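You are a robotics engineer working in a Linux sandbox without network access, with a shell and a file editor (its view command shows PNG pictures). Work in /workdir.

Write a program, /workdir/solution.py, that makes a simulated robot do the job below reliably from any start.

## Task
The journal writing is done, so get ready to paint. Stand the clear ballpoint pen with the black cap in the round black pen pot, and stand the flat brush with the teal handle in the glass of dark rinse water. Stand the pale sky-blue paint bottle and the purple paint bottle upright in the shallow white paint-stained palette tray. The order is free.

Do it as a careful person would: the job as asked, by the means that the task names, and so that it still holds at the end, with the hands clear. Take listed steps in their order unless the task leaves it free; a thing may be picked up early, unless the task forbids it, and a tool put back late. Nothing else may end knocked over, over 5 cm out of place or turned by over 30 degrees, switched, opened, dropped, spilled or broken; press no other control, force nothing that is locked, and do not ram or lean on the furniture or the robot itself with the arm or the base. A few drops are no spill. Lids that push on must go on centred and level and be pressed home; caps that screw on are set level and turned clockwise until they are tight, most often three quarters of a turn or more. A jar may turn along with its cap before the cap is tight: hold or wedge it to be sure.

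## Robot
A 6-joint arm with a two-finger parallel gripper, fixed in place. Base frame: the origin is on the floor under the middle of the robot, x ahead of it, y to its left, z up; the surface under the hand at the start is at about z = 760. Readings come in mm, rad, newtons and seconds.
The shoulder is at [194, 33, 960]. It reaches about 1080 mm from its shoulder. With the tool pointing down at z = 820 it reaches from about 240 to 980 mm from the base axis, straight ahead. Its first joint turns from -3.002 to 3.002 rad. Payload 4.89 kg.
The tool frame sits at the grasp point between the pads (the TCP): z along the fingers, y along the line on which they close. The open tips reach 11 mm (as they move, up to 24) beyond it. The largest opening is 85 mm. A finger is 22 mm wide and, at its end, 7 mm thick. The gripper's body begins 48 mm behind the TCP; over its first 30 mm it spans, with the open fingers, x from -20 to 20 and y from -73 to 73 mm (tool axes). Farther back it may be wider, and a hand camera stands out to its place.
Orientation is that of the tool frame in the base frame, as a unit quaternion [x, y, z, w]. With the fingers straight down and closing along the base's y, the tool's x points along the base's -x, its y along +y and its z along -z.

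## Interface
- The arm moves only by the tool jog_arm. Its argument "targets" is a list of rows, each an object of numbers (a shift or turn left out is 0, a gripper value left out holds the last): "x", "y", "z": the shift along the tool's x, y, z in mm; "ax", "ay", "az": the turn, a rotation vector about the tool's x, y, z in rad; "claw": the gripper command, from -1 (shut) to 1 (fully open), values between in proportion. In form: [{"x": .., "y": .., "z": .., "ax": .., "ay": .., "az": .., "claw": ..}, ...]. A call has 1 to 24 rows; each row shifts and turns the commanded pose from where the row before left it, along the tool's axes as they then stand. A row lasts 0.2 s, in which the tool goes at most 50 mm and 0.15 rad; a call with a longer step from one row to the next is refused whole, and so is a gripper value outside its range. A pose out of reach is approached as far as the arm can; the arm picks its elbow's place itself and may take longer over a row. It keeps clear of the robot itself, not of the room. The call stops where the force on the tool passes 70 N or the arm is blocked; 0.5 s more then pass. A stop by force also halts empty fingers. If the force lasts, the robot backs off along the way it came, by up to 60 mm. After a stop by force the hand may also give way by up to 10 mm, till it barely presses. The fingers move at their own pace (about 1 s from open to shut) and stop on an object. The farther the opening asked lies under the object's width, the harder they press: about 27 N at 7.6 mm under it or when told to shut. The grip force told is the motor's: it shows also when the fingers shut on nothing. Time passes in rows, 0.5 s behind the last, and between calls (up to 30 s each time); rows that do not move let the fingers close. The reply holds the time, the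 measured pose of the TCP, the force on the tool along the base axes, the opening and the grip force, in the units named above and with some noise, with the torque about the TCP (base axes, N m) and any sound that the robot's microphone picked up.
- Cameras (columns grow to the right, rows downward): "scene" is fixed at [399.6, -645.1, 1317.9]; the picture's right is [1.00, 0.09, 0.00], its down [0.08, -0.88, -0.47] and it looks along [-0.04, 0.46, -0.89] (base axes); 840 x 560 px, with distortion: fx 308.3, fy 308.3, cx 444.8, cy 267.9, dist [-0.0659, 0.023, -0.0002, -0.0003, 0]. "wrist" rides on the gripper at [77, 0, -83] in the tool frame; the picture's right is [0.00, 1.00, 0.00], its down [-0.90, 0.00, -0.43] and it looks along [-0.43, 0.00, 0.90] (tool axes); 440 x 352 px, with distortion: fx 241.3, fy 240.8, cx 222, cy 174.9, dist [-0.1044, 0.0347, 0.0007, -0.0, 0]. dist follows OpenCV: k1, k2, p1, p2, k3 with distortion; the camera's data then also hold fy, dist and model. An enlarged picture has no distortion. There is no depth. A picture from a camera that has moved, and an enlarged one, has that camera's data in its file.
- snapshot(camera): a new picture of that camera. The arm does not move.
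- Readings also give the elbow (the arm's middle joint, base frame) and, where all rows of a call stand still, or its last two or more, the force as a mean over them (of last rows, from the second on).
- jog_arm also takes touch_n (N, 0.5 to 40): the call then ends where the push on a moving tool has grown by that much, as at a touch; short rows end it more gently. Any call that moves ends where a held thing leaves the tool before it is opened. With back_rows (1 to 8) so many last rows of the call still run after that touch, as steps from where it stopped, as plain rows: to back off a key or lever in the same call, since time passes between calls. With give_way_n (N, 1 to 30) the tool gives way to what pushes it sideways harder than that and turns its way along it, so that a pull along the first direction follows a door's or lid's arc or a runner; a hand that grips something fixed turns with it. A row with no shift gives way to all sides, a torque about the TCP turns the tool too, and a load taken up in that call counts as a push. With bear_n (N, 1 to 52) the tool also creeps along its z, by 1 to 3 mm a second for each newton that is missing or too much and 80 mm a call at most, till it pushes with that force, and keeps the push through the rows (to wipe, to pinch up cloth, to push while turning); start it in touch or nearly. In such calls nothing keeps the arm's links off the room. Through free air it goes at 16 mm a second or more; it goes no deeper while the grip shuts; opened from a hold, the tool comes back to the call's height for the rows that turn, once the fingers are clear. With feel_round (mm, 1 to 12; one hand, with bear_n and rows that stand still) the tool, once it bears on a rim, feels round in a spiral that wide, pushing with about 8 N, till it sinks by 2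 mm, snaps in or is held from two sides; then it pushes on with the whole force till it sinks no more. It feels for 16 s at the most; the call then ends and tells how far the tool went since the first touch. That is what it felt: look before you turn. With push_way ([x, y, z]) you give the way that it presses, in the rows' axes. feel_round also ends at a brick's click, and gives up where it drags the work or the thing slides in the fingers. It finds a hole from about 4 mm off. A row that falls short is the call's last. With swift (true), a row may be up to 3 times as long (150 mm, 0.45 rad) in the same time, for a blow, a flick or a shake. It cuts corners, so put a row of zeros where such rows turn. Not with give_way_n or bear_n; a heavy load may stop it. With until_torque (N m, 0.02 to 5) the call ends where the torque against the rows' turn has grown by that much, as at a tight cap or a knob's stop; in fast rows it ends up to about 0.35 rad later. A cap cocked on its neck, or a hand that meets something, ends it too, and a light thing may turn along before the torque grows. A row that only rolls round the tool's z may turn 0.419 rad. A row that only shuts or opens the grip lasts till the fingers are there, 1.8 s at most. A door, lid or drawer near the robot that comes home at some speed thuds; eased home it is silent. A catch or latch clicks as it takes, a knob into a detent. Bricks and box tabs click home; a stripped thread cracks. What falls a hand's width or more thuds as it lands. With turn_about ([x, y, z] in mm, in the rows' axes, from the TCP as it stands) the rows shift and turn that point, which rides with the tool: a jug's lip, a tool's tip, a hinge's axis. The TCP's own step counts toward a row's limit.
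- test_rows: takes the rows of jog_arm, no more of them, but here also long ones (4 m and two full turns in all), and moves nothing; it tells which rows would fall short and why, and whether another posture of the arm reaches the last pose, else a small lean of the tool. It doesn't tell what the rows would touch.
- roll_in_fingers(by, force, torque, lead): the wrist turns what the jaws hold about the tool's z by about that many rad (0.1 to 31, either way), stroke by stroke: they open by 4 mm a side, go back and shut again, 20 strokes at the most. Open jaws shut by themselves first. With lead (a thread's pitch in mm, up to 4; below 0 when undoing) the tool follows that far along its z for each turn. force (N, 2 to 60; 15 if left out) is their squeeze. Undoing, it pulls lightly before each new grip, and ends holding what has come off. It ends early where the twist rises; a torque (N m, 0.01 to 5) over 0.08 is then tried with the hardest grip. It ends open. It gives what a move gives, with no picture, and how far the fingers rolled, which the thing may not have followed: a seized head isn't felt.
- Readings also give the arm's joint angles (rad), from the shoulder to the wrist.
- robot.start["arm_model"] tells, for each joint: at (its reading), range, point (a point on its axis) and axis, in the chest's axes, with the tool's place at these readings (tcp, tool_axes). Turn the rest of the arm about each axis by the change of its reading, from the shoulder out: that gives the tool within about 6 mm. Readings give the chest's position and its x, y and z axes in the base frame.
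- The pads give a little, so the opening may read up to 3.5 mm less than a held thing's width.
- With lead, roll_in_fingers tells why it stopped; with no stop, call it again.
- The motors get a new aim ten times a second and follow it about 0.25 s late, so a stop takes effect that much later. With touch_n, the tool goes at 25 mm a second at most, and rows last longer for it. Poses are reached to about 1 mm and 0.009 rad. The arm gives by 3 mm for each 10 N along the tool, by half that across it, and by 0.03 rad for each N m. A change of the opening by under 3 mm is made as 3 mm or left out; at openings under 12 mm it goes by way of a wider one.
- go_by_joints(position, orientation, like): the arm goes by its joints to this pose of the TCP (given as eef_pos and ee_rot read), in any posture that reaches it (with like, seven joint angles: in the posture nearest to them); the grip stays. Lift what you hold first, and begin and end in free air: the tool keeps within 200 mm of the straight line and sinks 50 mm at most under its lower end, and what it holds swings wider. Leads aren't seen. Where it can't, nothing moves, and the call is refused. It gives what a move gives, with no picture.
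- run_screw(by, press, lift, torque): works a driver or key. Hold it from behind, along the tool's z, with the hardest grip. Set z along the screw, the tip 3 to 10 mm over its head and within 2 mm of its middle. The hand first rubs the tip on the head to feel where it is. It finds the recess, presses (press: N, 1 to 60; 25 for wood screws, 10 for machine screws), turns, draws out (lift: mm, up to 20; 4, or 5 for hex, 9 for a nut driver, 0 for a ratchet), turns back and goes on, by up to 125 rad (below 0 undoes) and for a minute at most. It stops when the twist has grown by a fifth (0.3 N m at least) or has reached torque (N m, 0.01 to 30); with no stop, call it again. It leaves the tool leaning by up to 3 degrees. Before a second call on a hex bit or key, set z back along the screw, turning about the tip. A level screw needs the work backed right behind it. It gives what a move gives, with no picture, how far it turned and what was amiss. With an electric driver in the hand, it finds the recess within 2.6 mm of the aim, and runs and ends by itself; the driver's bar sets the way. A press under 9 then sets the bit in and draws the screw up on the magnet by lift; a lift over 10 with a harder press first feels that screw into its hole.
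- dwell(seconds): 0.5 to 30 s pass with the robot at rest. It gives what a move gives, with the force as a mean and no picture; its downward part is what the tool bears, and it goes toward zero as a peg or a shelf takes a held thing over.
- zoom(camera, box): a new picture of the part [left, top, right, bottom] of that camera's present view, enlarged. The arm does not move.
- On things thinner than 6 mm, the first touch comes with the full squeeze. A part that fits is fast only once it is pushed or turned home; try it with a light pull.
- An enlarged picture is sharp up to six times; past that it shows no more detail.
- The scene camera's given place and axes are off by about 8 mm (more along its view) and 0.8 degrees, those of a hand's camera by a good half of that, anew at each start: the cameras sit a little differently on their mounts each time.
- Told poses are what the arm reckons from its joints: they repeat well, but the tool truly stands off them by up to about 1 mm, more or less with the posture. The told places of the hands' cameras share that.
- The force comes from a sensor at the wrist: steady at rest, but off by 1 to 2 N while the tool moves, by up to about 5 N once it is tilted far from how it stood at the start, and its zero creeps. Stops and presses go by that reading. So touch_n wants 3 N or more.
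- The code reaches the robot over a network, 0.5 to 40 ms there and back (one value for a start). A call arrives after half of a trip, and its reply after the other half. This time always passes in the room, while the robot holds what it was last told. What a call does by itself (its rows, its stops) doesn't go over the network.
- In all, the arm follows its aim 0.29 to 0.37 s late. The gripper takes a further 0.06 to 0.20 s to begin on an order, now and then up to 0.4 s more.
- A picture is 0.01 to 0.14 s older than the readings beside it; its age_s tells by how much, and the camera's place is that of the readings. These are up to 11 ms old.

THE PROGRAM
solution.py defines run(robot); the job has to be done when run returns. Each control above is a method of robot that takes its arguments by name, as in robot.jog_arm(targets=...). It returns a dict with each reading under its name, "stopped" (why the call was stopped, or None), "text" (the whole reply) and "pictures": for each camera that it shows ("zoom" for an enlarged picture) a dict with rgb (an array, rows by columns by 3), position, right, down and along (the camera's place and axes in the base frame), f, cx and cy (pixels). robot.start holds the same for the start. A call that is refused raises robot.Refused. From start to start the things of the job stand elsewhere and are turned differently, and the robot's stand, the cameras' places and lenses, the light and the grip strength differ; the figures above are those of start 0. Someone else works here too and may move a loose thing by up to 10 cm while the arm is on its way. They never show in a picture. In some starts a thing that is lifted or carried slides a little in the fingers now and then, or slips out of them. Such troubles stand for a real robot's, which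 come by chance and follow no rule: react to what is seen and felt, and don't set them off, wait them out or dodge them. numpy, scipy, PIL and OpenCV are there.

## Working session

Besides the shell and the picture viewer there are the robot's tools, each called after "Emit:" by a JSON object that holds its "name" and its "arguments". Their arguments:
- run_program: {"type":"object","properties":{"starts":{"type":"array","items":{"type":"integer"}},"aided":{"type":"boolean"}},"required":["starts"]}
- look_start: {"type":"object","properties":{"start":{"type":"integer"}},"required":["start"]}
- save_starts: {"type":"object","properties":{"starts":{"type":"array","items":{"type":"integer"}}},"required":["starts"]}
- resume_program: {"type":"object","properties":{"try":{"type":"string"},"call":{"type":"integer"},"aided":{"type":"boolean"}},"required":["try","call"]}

Start 0 reads:
t: 0.0
eef_pos: [312.7, -465.0, 1155.3]
ee_rot: [0.0, 1.0, -0.001, 0.0]
contact_force: [0.0, 0.0, 0.0]
torque: [0.0, 0.0, 0.0]
width: 85.2
gripper_force: 0.0
joint angles: [-1.328, 0.047, 0.0, 1.492, 1.539, 1.571, -1.33]
elbow: [72.0, -18.0, 1385.1]
chest position: [-0.0, -0.1, 960.0]
chest axes: [[1.0, 0.0002, 0.0], [-0.0002, 1.0, 0.0], [0.0, 0.0, 1.0]]
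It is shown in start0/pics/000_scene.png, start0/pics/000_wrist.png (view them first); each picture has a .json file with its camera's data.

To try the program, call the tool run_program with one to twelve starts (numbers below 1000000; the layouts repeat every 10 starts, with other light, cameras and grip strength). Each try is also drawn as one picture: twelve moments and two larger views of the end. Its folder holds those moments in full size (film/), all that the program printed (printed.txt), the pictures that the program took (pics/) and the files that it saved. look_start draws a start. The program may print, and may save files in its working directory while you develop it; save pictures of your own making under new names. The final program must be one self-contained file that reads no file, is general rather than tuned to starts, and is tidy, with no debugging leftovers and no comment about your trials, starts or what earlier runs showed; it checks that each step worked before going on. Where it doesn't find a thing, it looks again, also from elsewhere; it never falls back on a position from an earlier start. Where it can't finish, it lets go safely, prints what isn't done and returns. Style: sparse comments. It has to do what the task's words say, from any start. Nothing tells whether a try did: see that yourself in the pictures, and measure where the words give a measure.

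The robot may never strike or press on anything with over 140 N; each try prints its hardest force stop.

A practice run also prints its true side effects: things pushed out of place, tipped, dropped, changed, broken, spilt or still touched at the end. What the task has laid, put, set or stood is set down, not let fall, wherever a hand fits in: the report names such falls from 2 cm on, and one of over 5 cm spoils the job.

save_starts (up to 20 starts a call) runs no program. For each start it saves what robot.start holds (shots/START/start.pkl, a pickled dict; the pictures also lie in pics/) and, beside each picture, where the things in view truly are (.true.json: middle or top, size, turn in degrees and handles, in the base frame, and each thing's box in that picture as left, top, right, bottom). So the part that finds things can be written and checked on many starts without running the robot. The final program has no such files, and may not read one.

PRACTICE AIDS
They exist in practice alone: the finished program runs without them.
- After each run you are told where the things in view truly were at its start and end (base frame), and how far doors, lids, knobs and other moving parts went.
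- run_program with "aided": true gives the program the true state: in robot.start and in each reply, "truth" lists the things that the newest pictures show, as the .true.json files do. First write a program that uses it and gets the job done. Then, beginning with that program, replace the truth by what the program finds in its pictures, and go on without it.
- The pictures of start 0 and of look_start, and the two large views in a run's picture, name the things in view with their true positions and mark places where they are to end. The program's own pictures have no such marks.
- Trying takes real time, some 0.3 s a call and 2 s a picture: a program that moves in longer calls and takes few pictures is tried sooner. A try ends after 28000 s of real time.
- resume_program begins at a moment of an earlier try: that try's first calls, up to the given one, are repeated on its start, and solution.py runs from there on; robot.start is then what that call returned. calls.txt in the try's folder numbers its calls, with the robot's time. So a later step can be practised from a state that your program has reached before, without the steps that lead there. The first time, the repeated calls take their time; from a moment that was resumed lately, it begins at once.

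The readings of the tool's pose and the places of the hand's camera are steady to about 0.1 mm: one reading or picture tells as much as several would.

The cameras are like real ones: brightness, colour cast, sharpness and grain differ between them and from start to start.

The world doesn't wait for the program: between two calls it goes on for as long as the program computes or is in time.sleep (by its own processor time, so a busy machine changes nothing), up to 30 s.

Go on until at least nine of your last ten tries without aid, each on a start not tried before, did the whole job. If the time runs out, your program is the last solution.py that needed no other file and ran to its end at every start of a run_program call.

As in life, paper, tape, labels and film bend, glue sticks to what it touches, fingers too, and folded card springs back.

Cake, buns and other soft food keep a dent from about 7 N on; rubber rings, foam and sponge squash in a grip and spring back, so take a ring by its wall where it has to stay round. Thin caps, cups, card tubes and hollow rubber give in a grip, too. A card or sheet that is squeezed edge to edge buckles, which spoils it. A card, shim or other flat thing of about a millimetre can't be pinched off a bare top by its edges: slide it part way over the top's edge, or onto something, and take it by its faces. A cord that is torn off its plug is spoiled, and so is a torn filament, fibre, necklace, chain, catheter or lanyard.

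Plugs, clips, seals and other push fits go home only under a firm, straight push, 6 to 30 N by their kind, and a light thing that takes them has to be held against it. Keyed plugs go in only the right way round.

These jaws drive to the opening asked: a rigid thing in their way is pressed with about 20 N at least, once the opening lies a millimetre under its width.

```bash
cd /workdir; ls -laR . | head -50; cat start0/pics/*.json; nproc; free -g; python3 -c "import cv2, scipy, numpy; print(cv2.__version__, scipy.__version__, numpy.__version__)"; pip list 2>/dev/null
```

```text
.:
total 16
drwxr-xr-x  4 agent agent 4096 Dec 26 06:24 .
drwxr-xr-x 22 root  root  4096 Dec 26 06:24 ..
drwxr-xr-x  2 agent agent 4096 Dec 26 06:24 pics
drwxr-xr-x  3 agent agent 4096 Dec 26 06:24 start0

./pics:
total 8
drwxr-xr-x 2 agent agent 4096 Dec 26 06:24 .
drwxr-xr-x 4 agent agent 4096 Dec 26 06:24 ..

./start0:
total 12
drwxr-xr-x 3 agent agent 4096 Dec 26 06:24 .
drwxr-xr-x 4 agent agent 4096 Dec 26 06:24 ..
drwxr-xr-x 2 agent agent 4096 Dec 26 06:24 pics

./start0/pics:
total 936
drwxr-xr-x 2 agent agent   4096 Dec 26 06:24 .
drwxr-xr-x 3 agent agent   4096 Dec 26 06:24 ..
-rw-r--r-- 1 agent agent    274 Jan  1  1970 000_scene.json
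-rw-r--r-- 1 agent agent 712161 Jan  1  1970 000_scene.png
-rw-r--r-- 1 agent agent    269 Jan  1  1970 000_wrist.json
-rw-r--r-- 1 agent agent 229062 Jan  1  1970 000_wrist.png
{"position": [399.6, -645.1, 1317.9], "right": [0.9956, 0.0938, 0.0], "down": [0.0831, -0.8814, -0.465], "along": [-0.0436, 0.4629, -0.8853], "f": 308.3, "cx": 444.8, "cy": 267.9, "fy": 308.3, "dist": [-0.0659, 0.023, -0.0002, -0.0003, 0], "model": "radial", "age_s": 0.046}{"position": [235.9, -465.5, 1238.2], "right": [-0.0006, 1.0, -0.0034], "down": [0.903, 0.002, 0.4296], "along": [0.4296, -0.0028, -0.903], "f": 241.3, "cx": 222.0, "cy": 174.9, "fy": 240.8, "dist": [-0.1044, 0.0347, 0.0007, -0.0, 0], "model": "radial", "age_s": 0.039}2
               total        used        free      shared  buff/cache   available
Mem:               3           0           3           0           0           3
Swap:              0           0           0
4.12.0 1.16.1 2.3.5
```

View /workdir/start0/pics/000_scene.png

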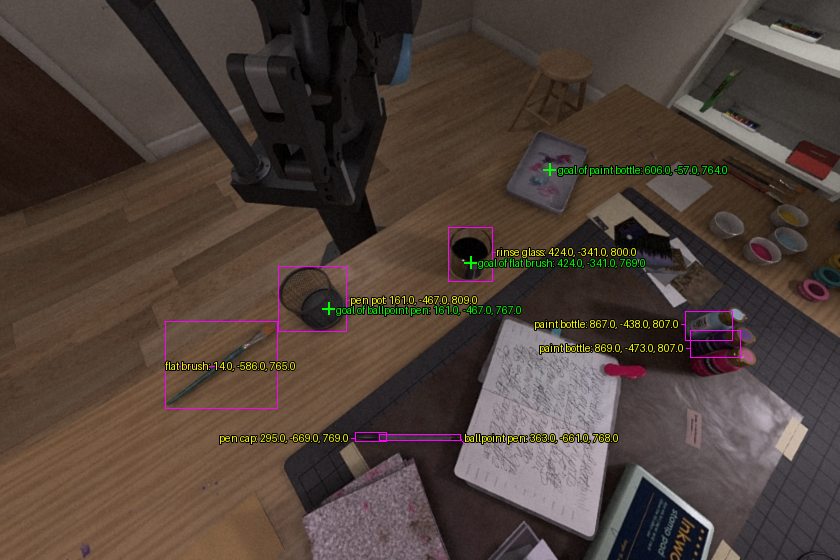

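View /workdir/start0/pics/000_wrist.png

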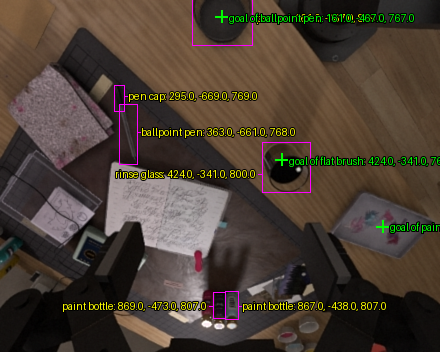

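Emit:
{"name": "save_starts", "arguments": {"starts": [0,1,2,3,4,5,6,7,8,9,10,11,12,13,14,15,16,17,18,19]}}

```text
shots/0: start.pkl, pics/000_scene.true.json, pics/000_wrist.true.json
shots/1: start.pkl, pics/000_scene.true.json, pics/000_wrist.true.json
shots/2: start.pkl, pics/000_scene.true.json, pics/000_wrist.true.json
shots/3: start.pkl, pics/000_scene.true.json, pics/000_wrist.true.json
shots/4: start.pkl, pics/000_scene.true.json, pics/000_wrist.true.json
shots/5: start.pkl, pics/000_scene.true.json, pics/000_wrist.true.json
shots/6: start.pkl, pics/000_scene.true.json, pics/000_wrist.true.json
shots/7: start.pkl, pics/000_scene.true.json, pics/000_wrist.true.json
shots/8: start.pkl, pics/000_scene.true.json, pics/000_wrist.true.json
shots/9: start.pkl, pics/000_scene.true.json, pics/000_wrist.true.json
shots/10: start.pkl, pics/000_scene.true.json, pics/000_wrist.true.json
shots/11: start.pkl, pics/000_scene.true.json, pics/000_wrist.true.json
shots/12: start.pkl, pics/000_scene.true.json, pics/000_wrist.true.json
shots/13: start.pkl, pics/000_scene.true.json, pics/000_wrist.true.json
shots/14: start.pkl, pics/000_scene.true.json, pics/000_wrist.true.json
shots/15: start.pkl, pics/000_scene.true.json, pics/000_wrist.true.json
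shots/16: start.pkl, pics/000_scene.true.json, pics/000_wrist.true.json
shots/17: start.pkl, pics/000_scene.true.json, pics/000_wrist.true.json
shots/18: start.pkl, pics/000_scene.true.json, pics/000_wrist.true.json
shots/19: start.pkl, pics/000_scene.true.json, pics/000_wrist.true.json
```

```bash
cd /workdir; ls -R shots/0; cat shots/0/pics/000_scene.true.json; echo; cat shots/0/pics/000_wrist.true.json; python3 -c "
import pickle
s=pickle.load(open('shots/0/start.pkl','rb'))
for k,v in s.items():
    if k=='pictures':
        for c,p in v.items():
            print(c,{a:(b.shape if a=='rgb' else b) for a,b in p.items()})
    else: print(k,repr(v))
"
```

```text
shots/0:
pics
start.pkl

shots/0/pics:
000_scene.json
000_scene.png
000_scene.true.json
000_wrist.json
000_wrist.png
000_wrist.true.json
{"time_s": 0.0, "things": [{"name": "ballpoint pen", "centre": [363.0, -661.0, 768.0], "size": [7.0, 8.0, 144.0], "yaw": -175.0, "tilt": 89, "foot_top_z": [763.0, 773.0], "box": [379, 434, 460, 440]}, {"name": "pen pot", "centre": [161.0, -467.0, 809.0], "size": [80.0, 80.0, 98.0], "yaw": -179.0, "tilt": 0, "foot_top_z": [760.0, 858.0], "box": [278, 266, 346, 331]}, {"name": "flat brush", "centre": [14.0, -586.0, 765.0], "size": [200.0, 19.0, 11.0], "yaw": 49.0, "tilt": 0, "foot_top_z": [760.0, 771.0], "box": [165, 321, 277, 408]}, {"name": "rinse glass", "centre": [424.0, -341.0, 800.0], "size": [77.0, 75.0, 80.0], "yaw": 29.0, "tilt": 0, "foot_top_z": [760.0, 840.0], "box": [448, 227, 492, 281]}, {"name": "paint bottle", "centre": [867.0, -438.0, 807.0], "size": [35.0, 35.0, 88.0], "yaw": 37.0, "tilt": 0, "foot_top_z": [763.0, 851.0], "box": [685, 311, 732, 340]}, {"name": "palette tray", "top": [606.0, -57.0, 764.0], "size": [234.0, 134.0], "yaw": -112.0}, {"name": "paint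 bottle", "centre": [869.0, -473.0, 807.0], "size": [35.0, 35.0, 88.0], "yaw": -73.0, "tilt": 0, "foot_top_z": [763.0, 851.0], "box": [690, 330, 740, 357]}, {"name": "pen cap", "centre": [295.0, -669.0, 769.0], "size": [11.0, 13.0, 49.0], "yaw": -175.0, "tilt": 89, "foot_top_z": [763.0, 775.0], "box": [355, 432, 386, 441]}]}
{"time_s": 0.0, "things": [{"name": "ballpoint pen", "centre": [363.0, -661.0, 768.0], "size": [7.0, 8.0, 144.0], "yaw": -175.0, "tilt": 89, "foot_top_z": [763.0, 773.0], "box": [119, 104, 137, 164]}, {"name": "pen pot", "centre": [161.0, -467.0, 809.0], "size": [80.0, 80.0, 98.0], "yaw": -179.0, "tilt": 0, "foot_top_z": [760.0, 858.0], "box": [192, -8, 252, 45]}, {"name": "flat brush", "centre": [14.0, -586.0, 765.0], "size": [200.0, 19.0, 11.0], "yaw": 49.0, "tilt": 0, "foot_top_z": [760.0, 771.0]}, {"name": "rinse glass", "centre": [424.0, -341.0, 800.0], "size": [77.0, 75.0, 80.0], "yaw": 29.0, "tilt": 0, "foot_top_z": [760.0, 840.0], "box": [262, 142, 310, 192]}, {"name": "paint bottle", "centre": [867.0, -438.0, 807.0], "size": [35.0, 35.0, 88.0], "yaw": 37.0, "tilt": 0, "foot_top_z": [763.0, 851.0], "box": [225, 291, 238, 319]}, {"name": "palette tray", "top": [606.0, -57.0, 764.0], "size": [234.0, 134.0], "yaw": -112.0}, {"name": "paint bottle", "centre": [869.0, -473.0, 807.0], "size": [35.0, 35.0, 88.0], "yaw": -73.0, "tilt": 0, "foot_top_z": [763.0, 851.0], "box": [213, 292, 225, 318]}, {"name": "pen cap", "centre": [295.0, -669.0, 769.0], "size": [11.0, 13.0, 49.0], "yaw": -175.0, "tilt": 89, "foot_top_z": [763.0, 775.0], "box": [114, 85, 124, 111]}]}stopped None
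text 't: 0.0\neef_pos: [312.7, -465.0, 1155.3]\nee_rot: [0.0, 1.0, -0.001, 0.0]\ncontact_force: [0.0, 0.0, 0.0]\ntorque: [0.0, 0.0, 0.0]\nwidth: 85.2\ngripper_force: 0.0\njoint angles: [-1.328, 0.047, 0.0, 1.492, 1.539, 1.571, -1.33]\nelbow: [72.0, -18.0, 1385.1]\nchest position: [-0.0, -0.1, 960.0]\nchest axes: [[1.0, 0.0002, 0.0], [-0.0002, 1.0, 0.0], [0.0, 0.0, 1.0]]'
t 0.0
eef_pos [312.7, -465.0, 1155.3]
ee_rot [0.0, 1.0, -0.001, 0.0]
contact_force [0.0, 0.0, 0.0]
torque [0.0, 0.0, 0.0]
width 85.2
gripper_force 0.0
joint angles [-1.328, 0.047, 0.0, 1.492, 1.539, 1.571, -1.33]
elbow [72.0, -18.0, 1385.1]
chest position [-0.0, -0.1, 960.0]
chest axes [[1.0, 0.0002, 0.0], [-0.0002, 1.0, 0.0], [0.0, 0.0, 1.0]]
scene {'position': array([ 399.6, -645.1, 1317.9]), 'right': array([0.9956, 0.0938, 0.    ]), 'down': array([ 0.0831, -0.8814, -0.465 ]), 'along': array([-0.0436,  0.4629, -0.8853]), 'f': 308.3, 'cx': 444.8, 'cy': 267.9, 'fy': 308.3, 'dist': array([-0.0659,  0.023 , -0.0002, -0.0003,  0.    ]), 'model': 'radial', 'age_s': 0.046, 'rgb': (560, 840, 3)}
wrist {'position': array([ 235.9, -465.5, 1238.2]), 'right': array([-6.0e-04,  1.0e+00, -3.4e-03]), 'down': array([0.903 , 0.002 , 0.4296]), 'along': array([ 0.4296, -0.0028, -0.903 ]), 'f': 241.3, 'cx': 222.0, 'cy': 174.9, 'fy': 240.8, 'dist': array([-0.1044,  0.0347,  0.0007, -0.    ,  0.    ]), 'model': 'radial', 'age_s': 0.039, 'rgb': (352, 440, 3)}
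arm_model {'at': [-1.32889, 0.04695, 0.0, 1.49173, 1.5399, 1.57167, -1.32907], 'range': [[-2.96706, 2.96706], [-1.65806, 1.95477], [0.0, 0.0], [0.03491, 2.86234], [-1.15192, 4.76475], [-2.96706, 2.96706], [-3.05433, 3.05433]], 'point': [[60.0, 0.0, 0.0], [194.0, 33.0, 0.0], [194.0, 33.0, 0.0], [71.6, -17.7, 424.5], [165.4, -398.1, 437.1], [288.7, -367.7, 437.1], [312.6, -464.9, 337.2]], 'axis': [[0.0, 0.0, 1.0], [0.9709, 0.2395, 0.0], [0.0, 0.0, 0.0], [0.9709, 0.2395, 0.0], [-0.9709, -0.2395, 0.0], [-0.2395, 0.9709, -0.0011], [-0.0005, -0.0012, -1.0]], 'slides': [False, False, False, False, False, False, False], 'tcp': [312.5, -465.1, 195.2], 'tool_axes': [[-1.0, -0.0001, 0.0005], [-0.0001, 1.0, -0.0012], [-0.0005, -0.0012, -1.0]]}
```

```bash
cd /workdir; python3 -c "
import pickle,json
for i in range(20):
    s=pickle.load(open(f'shots/{i}/start.pkl','rb'))
    print(i,s['eef_pos'],s['ee_rot'],s['joint angles'],s['chest position'], s['scene']['position'],s['scene']['f'],s['scene']['along'], s['wrist']['f'],s['wrist']['position'],s['arm_model']['point'][0])
    for t in json.load(open(f'shots/{i}/pics/000_scene.true.json'))['things']:
        print('    ',t['name'],t.get('centre',t.get('top')),t['size'],t['yaw'],t.get('tilt'),t.get('foot_top_z'))
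"
python3 -c "
from PIL import Image
for k in range(3):
    W=Image.new('RGB',(1680,1120))
    for j in range(4):
        W.paste(Image.open(f'shots/{k*4+j}/pics/000_scene.png'),((j%2)*840,(j//2)*560))
    W.save(f'/tmp/m{k}.png')
"
```

```text
Traceback (most recent call last):
  File "<string>", line 5, in <module>
    print(i,s['eef_pos'],s['ee_rot'],s['joint angles'],s['chest position'], s['scene']['position'],s['scene']['f'],s['scene']['along'], s['wrist']['f'],s['wrist']['position'],s['arm_model']['point'][0])
                                                                            ~^^^^^^^^^
KeyError: 'scene'
```

View /tmp/m0.png

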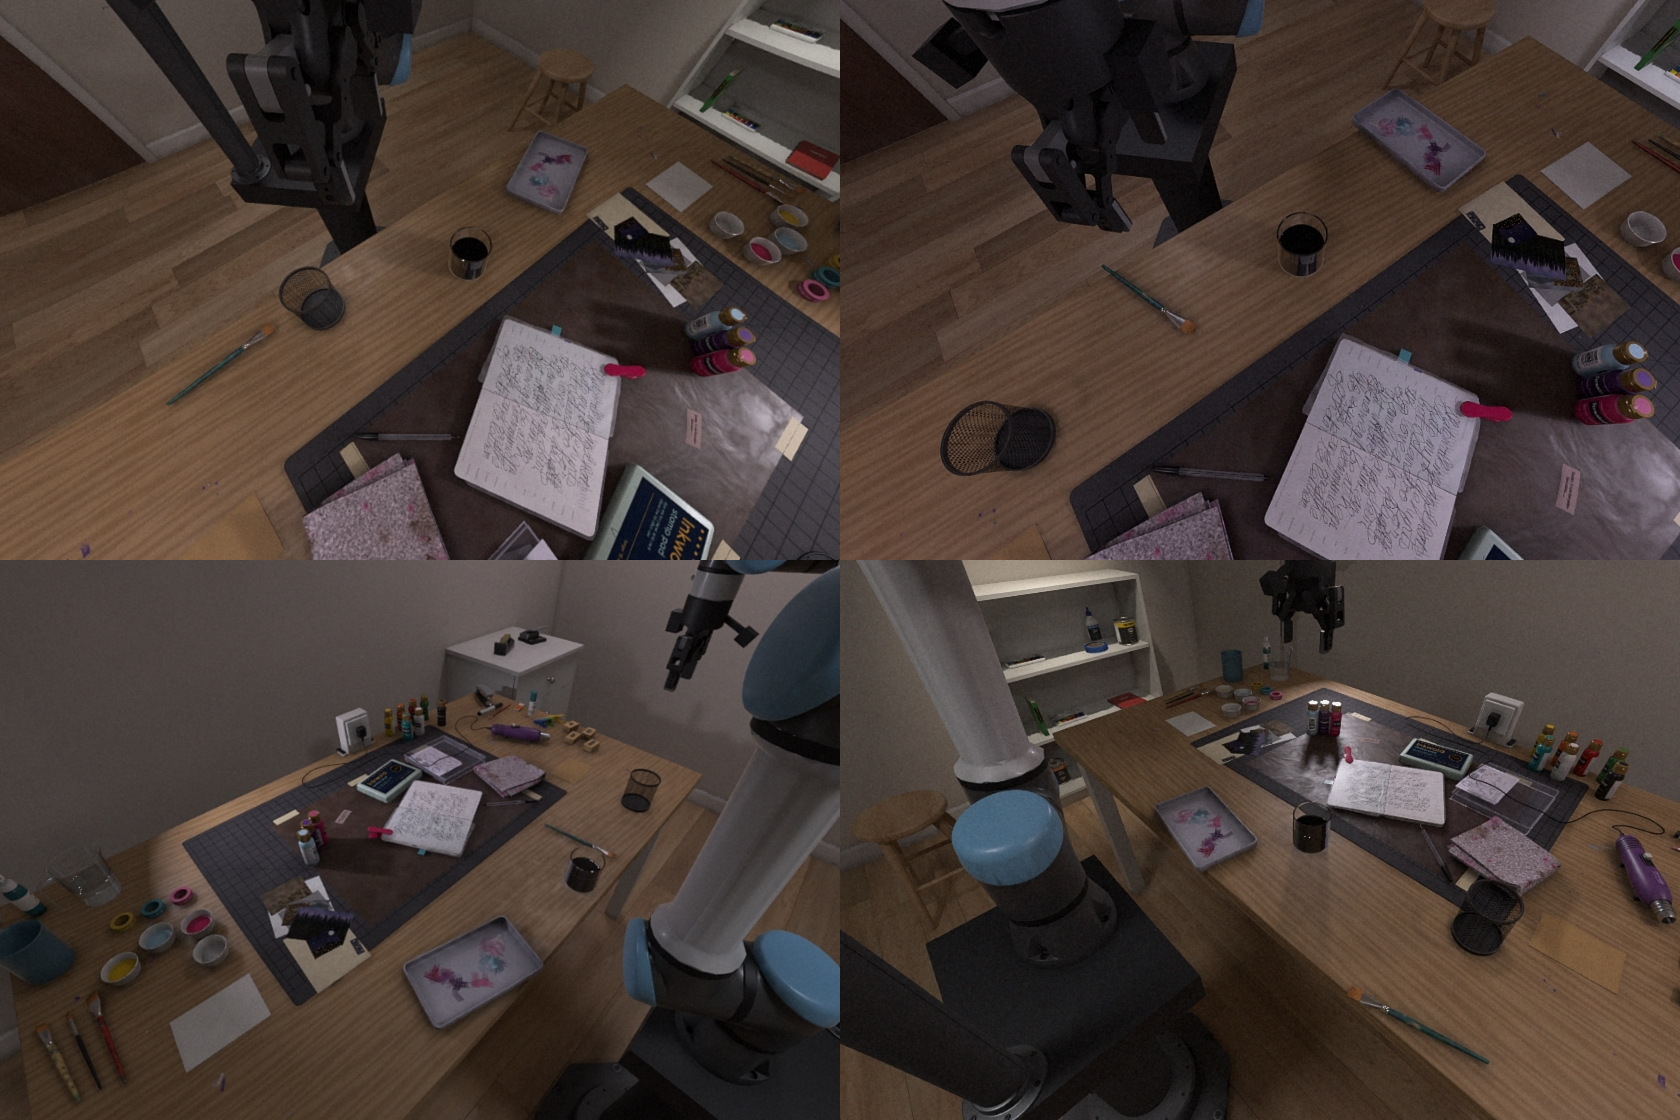

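```bash
cd /workdir; python3 -c "
import pickle,json
for i in range(20):
    s=pickle.load(open(f'shots/{i}/start.pkl','rb'))
    P=s['pictures']
    print(i,s['eef_pos'],s['ee_rot'],s['joint angles'],s['chest position'], P['scene']['position'],P['scene']['f'],P['scene']['along'], P['wrist']['f'],P['wrist']['position'],P['wrist']['rgb'].shape,s['arm_model']['point'][0])
    if i>=12: continue
    seen=set()
    for c in ('scene','wrist'):
      for t in json.load(open(f'shots/{i}/pics/000_{c}.true.json'))['things']:
        k=(t['name'],str(t.get('centre',t.get('top'))))
        if k in seen: continue
        seen.add(k)
        print('    ',t['name'],t.get('centre',t.get('top')),t['size'],t['yaw'],t.get('tilt'),t.get('foot_top_z'))
"

```

```text
0 [312.7, -465.0, 1155.3] [0.0, 1.0, -0.001, 0.0] [-1.328, 0.047, 0.0, 1.492, 1.539, 1.571, -1.33] [-0.0, -0.1, 960.0] [ 399.6 -645.1 1317.9] 308.3 [-0.0436  0.4629 -0.8853] 241.3 [ 235.9 -465.5 1238.2] (352, 440, 3) [60.0, 0.0, 0.0]
     ballpoint pen [363.0, -661.0, 768.0] [7.0, 8.0, 144.0] -175.0 89 [763.0, 773.0]
     pen pot [161.0, -467.0, 809.0] [80.0, 80.0, 98.0] -179.0 0 [760.0, 858.0]
     flat brush [14.0, -586.0, 765.0] [200.0, 19.0, 11.0] 49.0 0 [760.0, 771.0]
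     rinse glass [424.0, -341.0, 800.0] [77.0, 75.0, 80.0] 29.0 0 [760.0, 840.0]
     paint bottle [867.0, -438.0, 807.0] [35.0, 35.0, 88.0] 37.0 0 [763.0, 851.0]
     palette tray [606.0, -57.0, 764.0] [234.0, 134.0] -112.0 None None
     paint bottle [869.0, -473.0, 807.0] [35.0, 35.0, 88.0] -73.0 0 [763.0, 851.0]
     pen cap [295.0, -669.0, 769.0] [11.0, 13.0, 49.0] -175.0 89 [763.0, 775.0]
1 [251.9, -465.8, 1083.6] [0.0, 1.0, 0.0, 0.0] [-1.449, -0.003, 0.0, 1.726, 1.723, 1.571, -1.449] [-0.0, 0.2, 959.9] [ 399.3 -645.7 1317.7] 376.2 [-0.0655  0.4115 -0.9091] 241.3 [ 175.4 -465.5 1166.7] (352, 440, 3) [60.0, 0.0, 0.0]
     ballpoint pen [327.0, -697.0, 768.0] [7.0, 8.0, 144.0] -175.0 89 [763.0, 773.0]
     pen pot [45.0, -702.0, 809.0] [80.0, 80.0, 98.0] -79.0 0 [760.0, 858.0]
     flat brush [148.0, -469.0, 765.0] [200.0, 19.0, 11.0] -25.0 0 [760.0, 771.0]
     rinse glass [385.0, -358.0, 800.0] [77.0, 75.0, 80.0] -10.0 0 [760.0, 840.0]
     paint bottle [832.0, -474.0, 807.0] [35.0, 35.0, 88.0] 37.0 0 [763.0, 851.0]
     palette tray [574.0, -59.0, 764.0] [234.0, 134.0] 139.0 None None
     paint bottle [833.0, -508.0, 807.0] [35.0, 35.0, 88.0] -73.0 0 [763.0, 851.0]
     pen cap [259.0, -704.0, 769.0] [11.0, 13.0, 49.0] -175.0 89 [763.0, 775.0]Traceback (most recent call last):
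  File "<string>", line 14, in <module>
    print('    ',t['name'],t.get('centre',t.get('top')),t['size'],t['yaw'],t.get('tilt'),t.get('foot_top_z'))
                                                        ~^^^^^^^^
KeyError: 'size'
```

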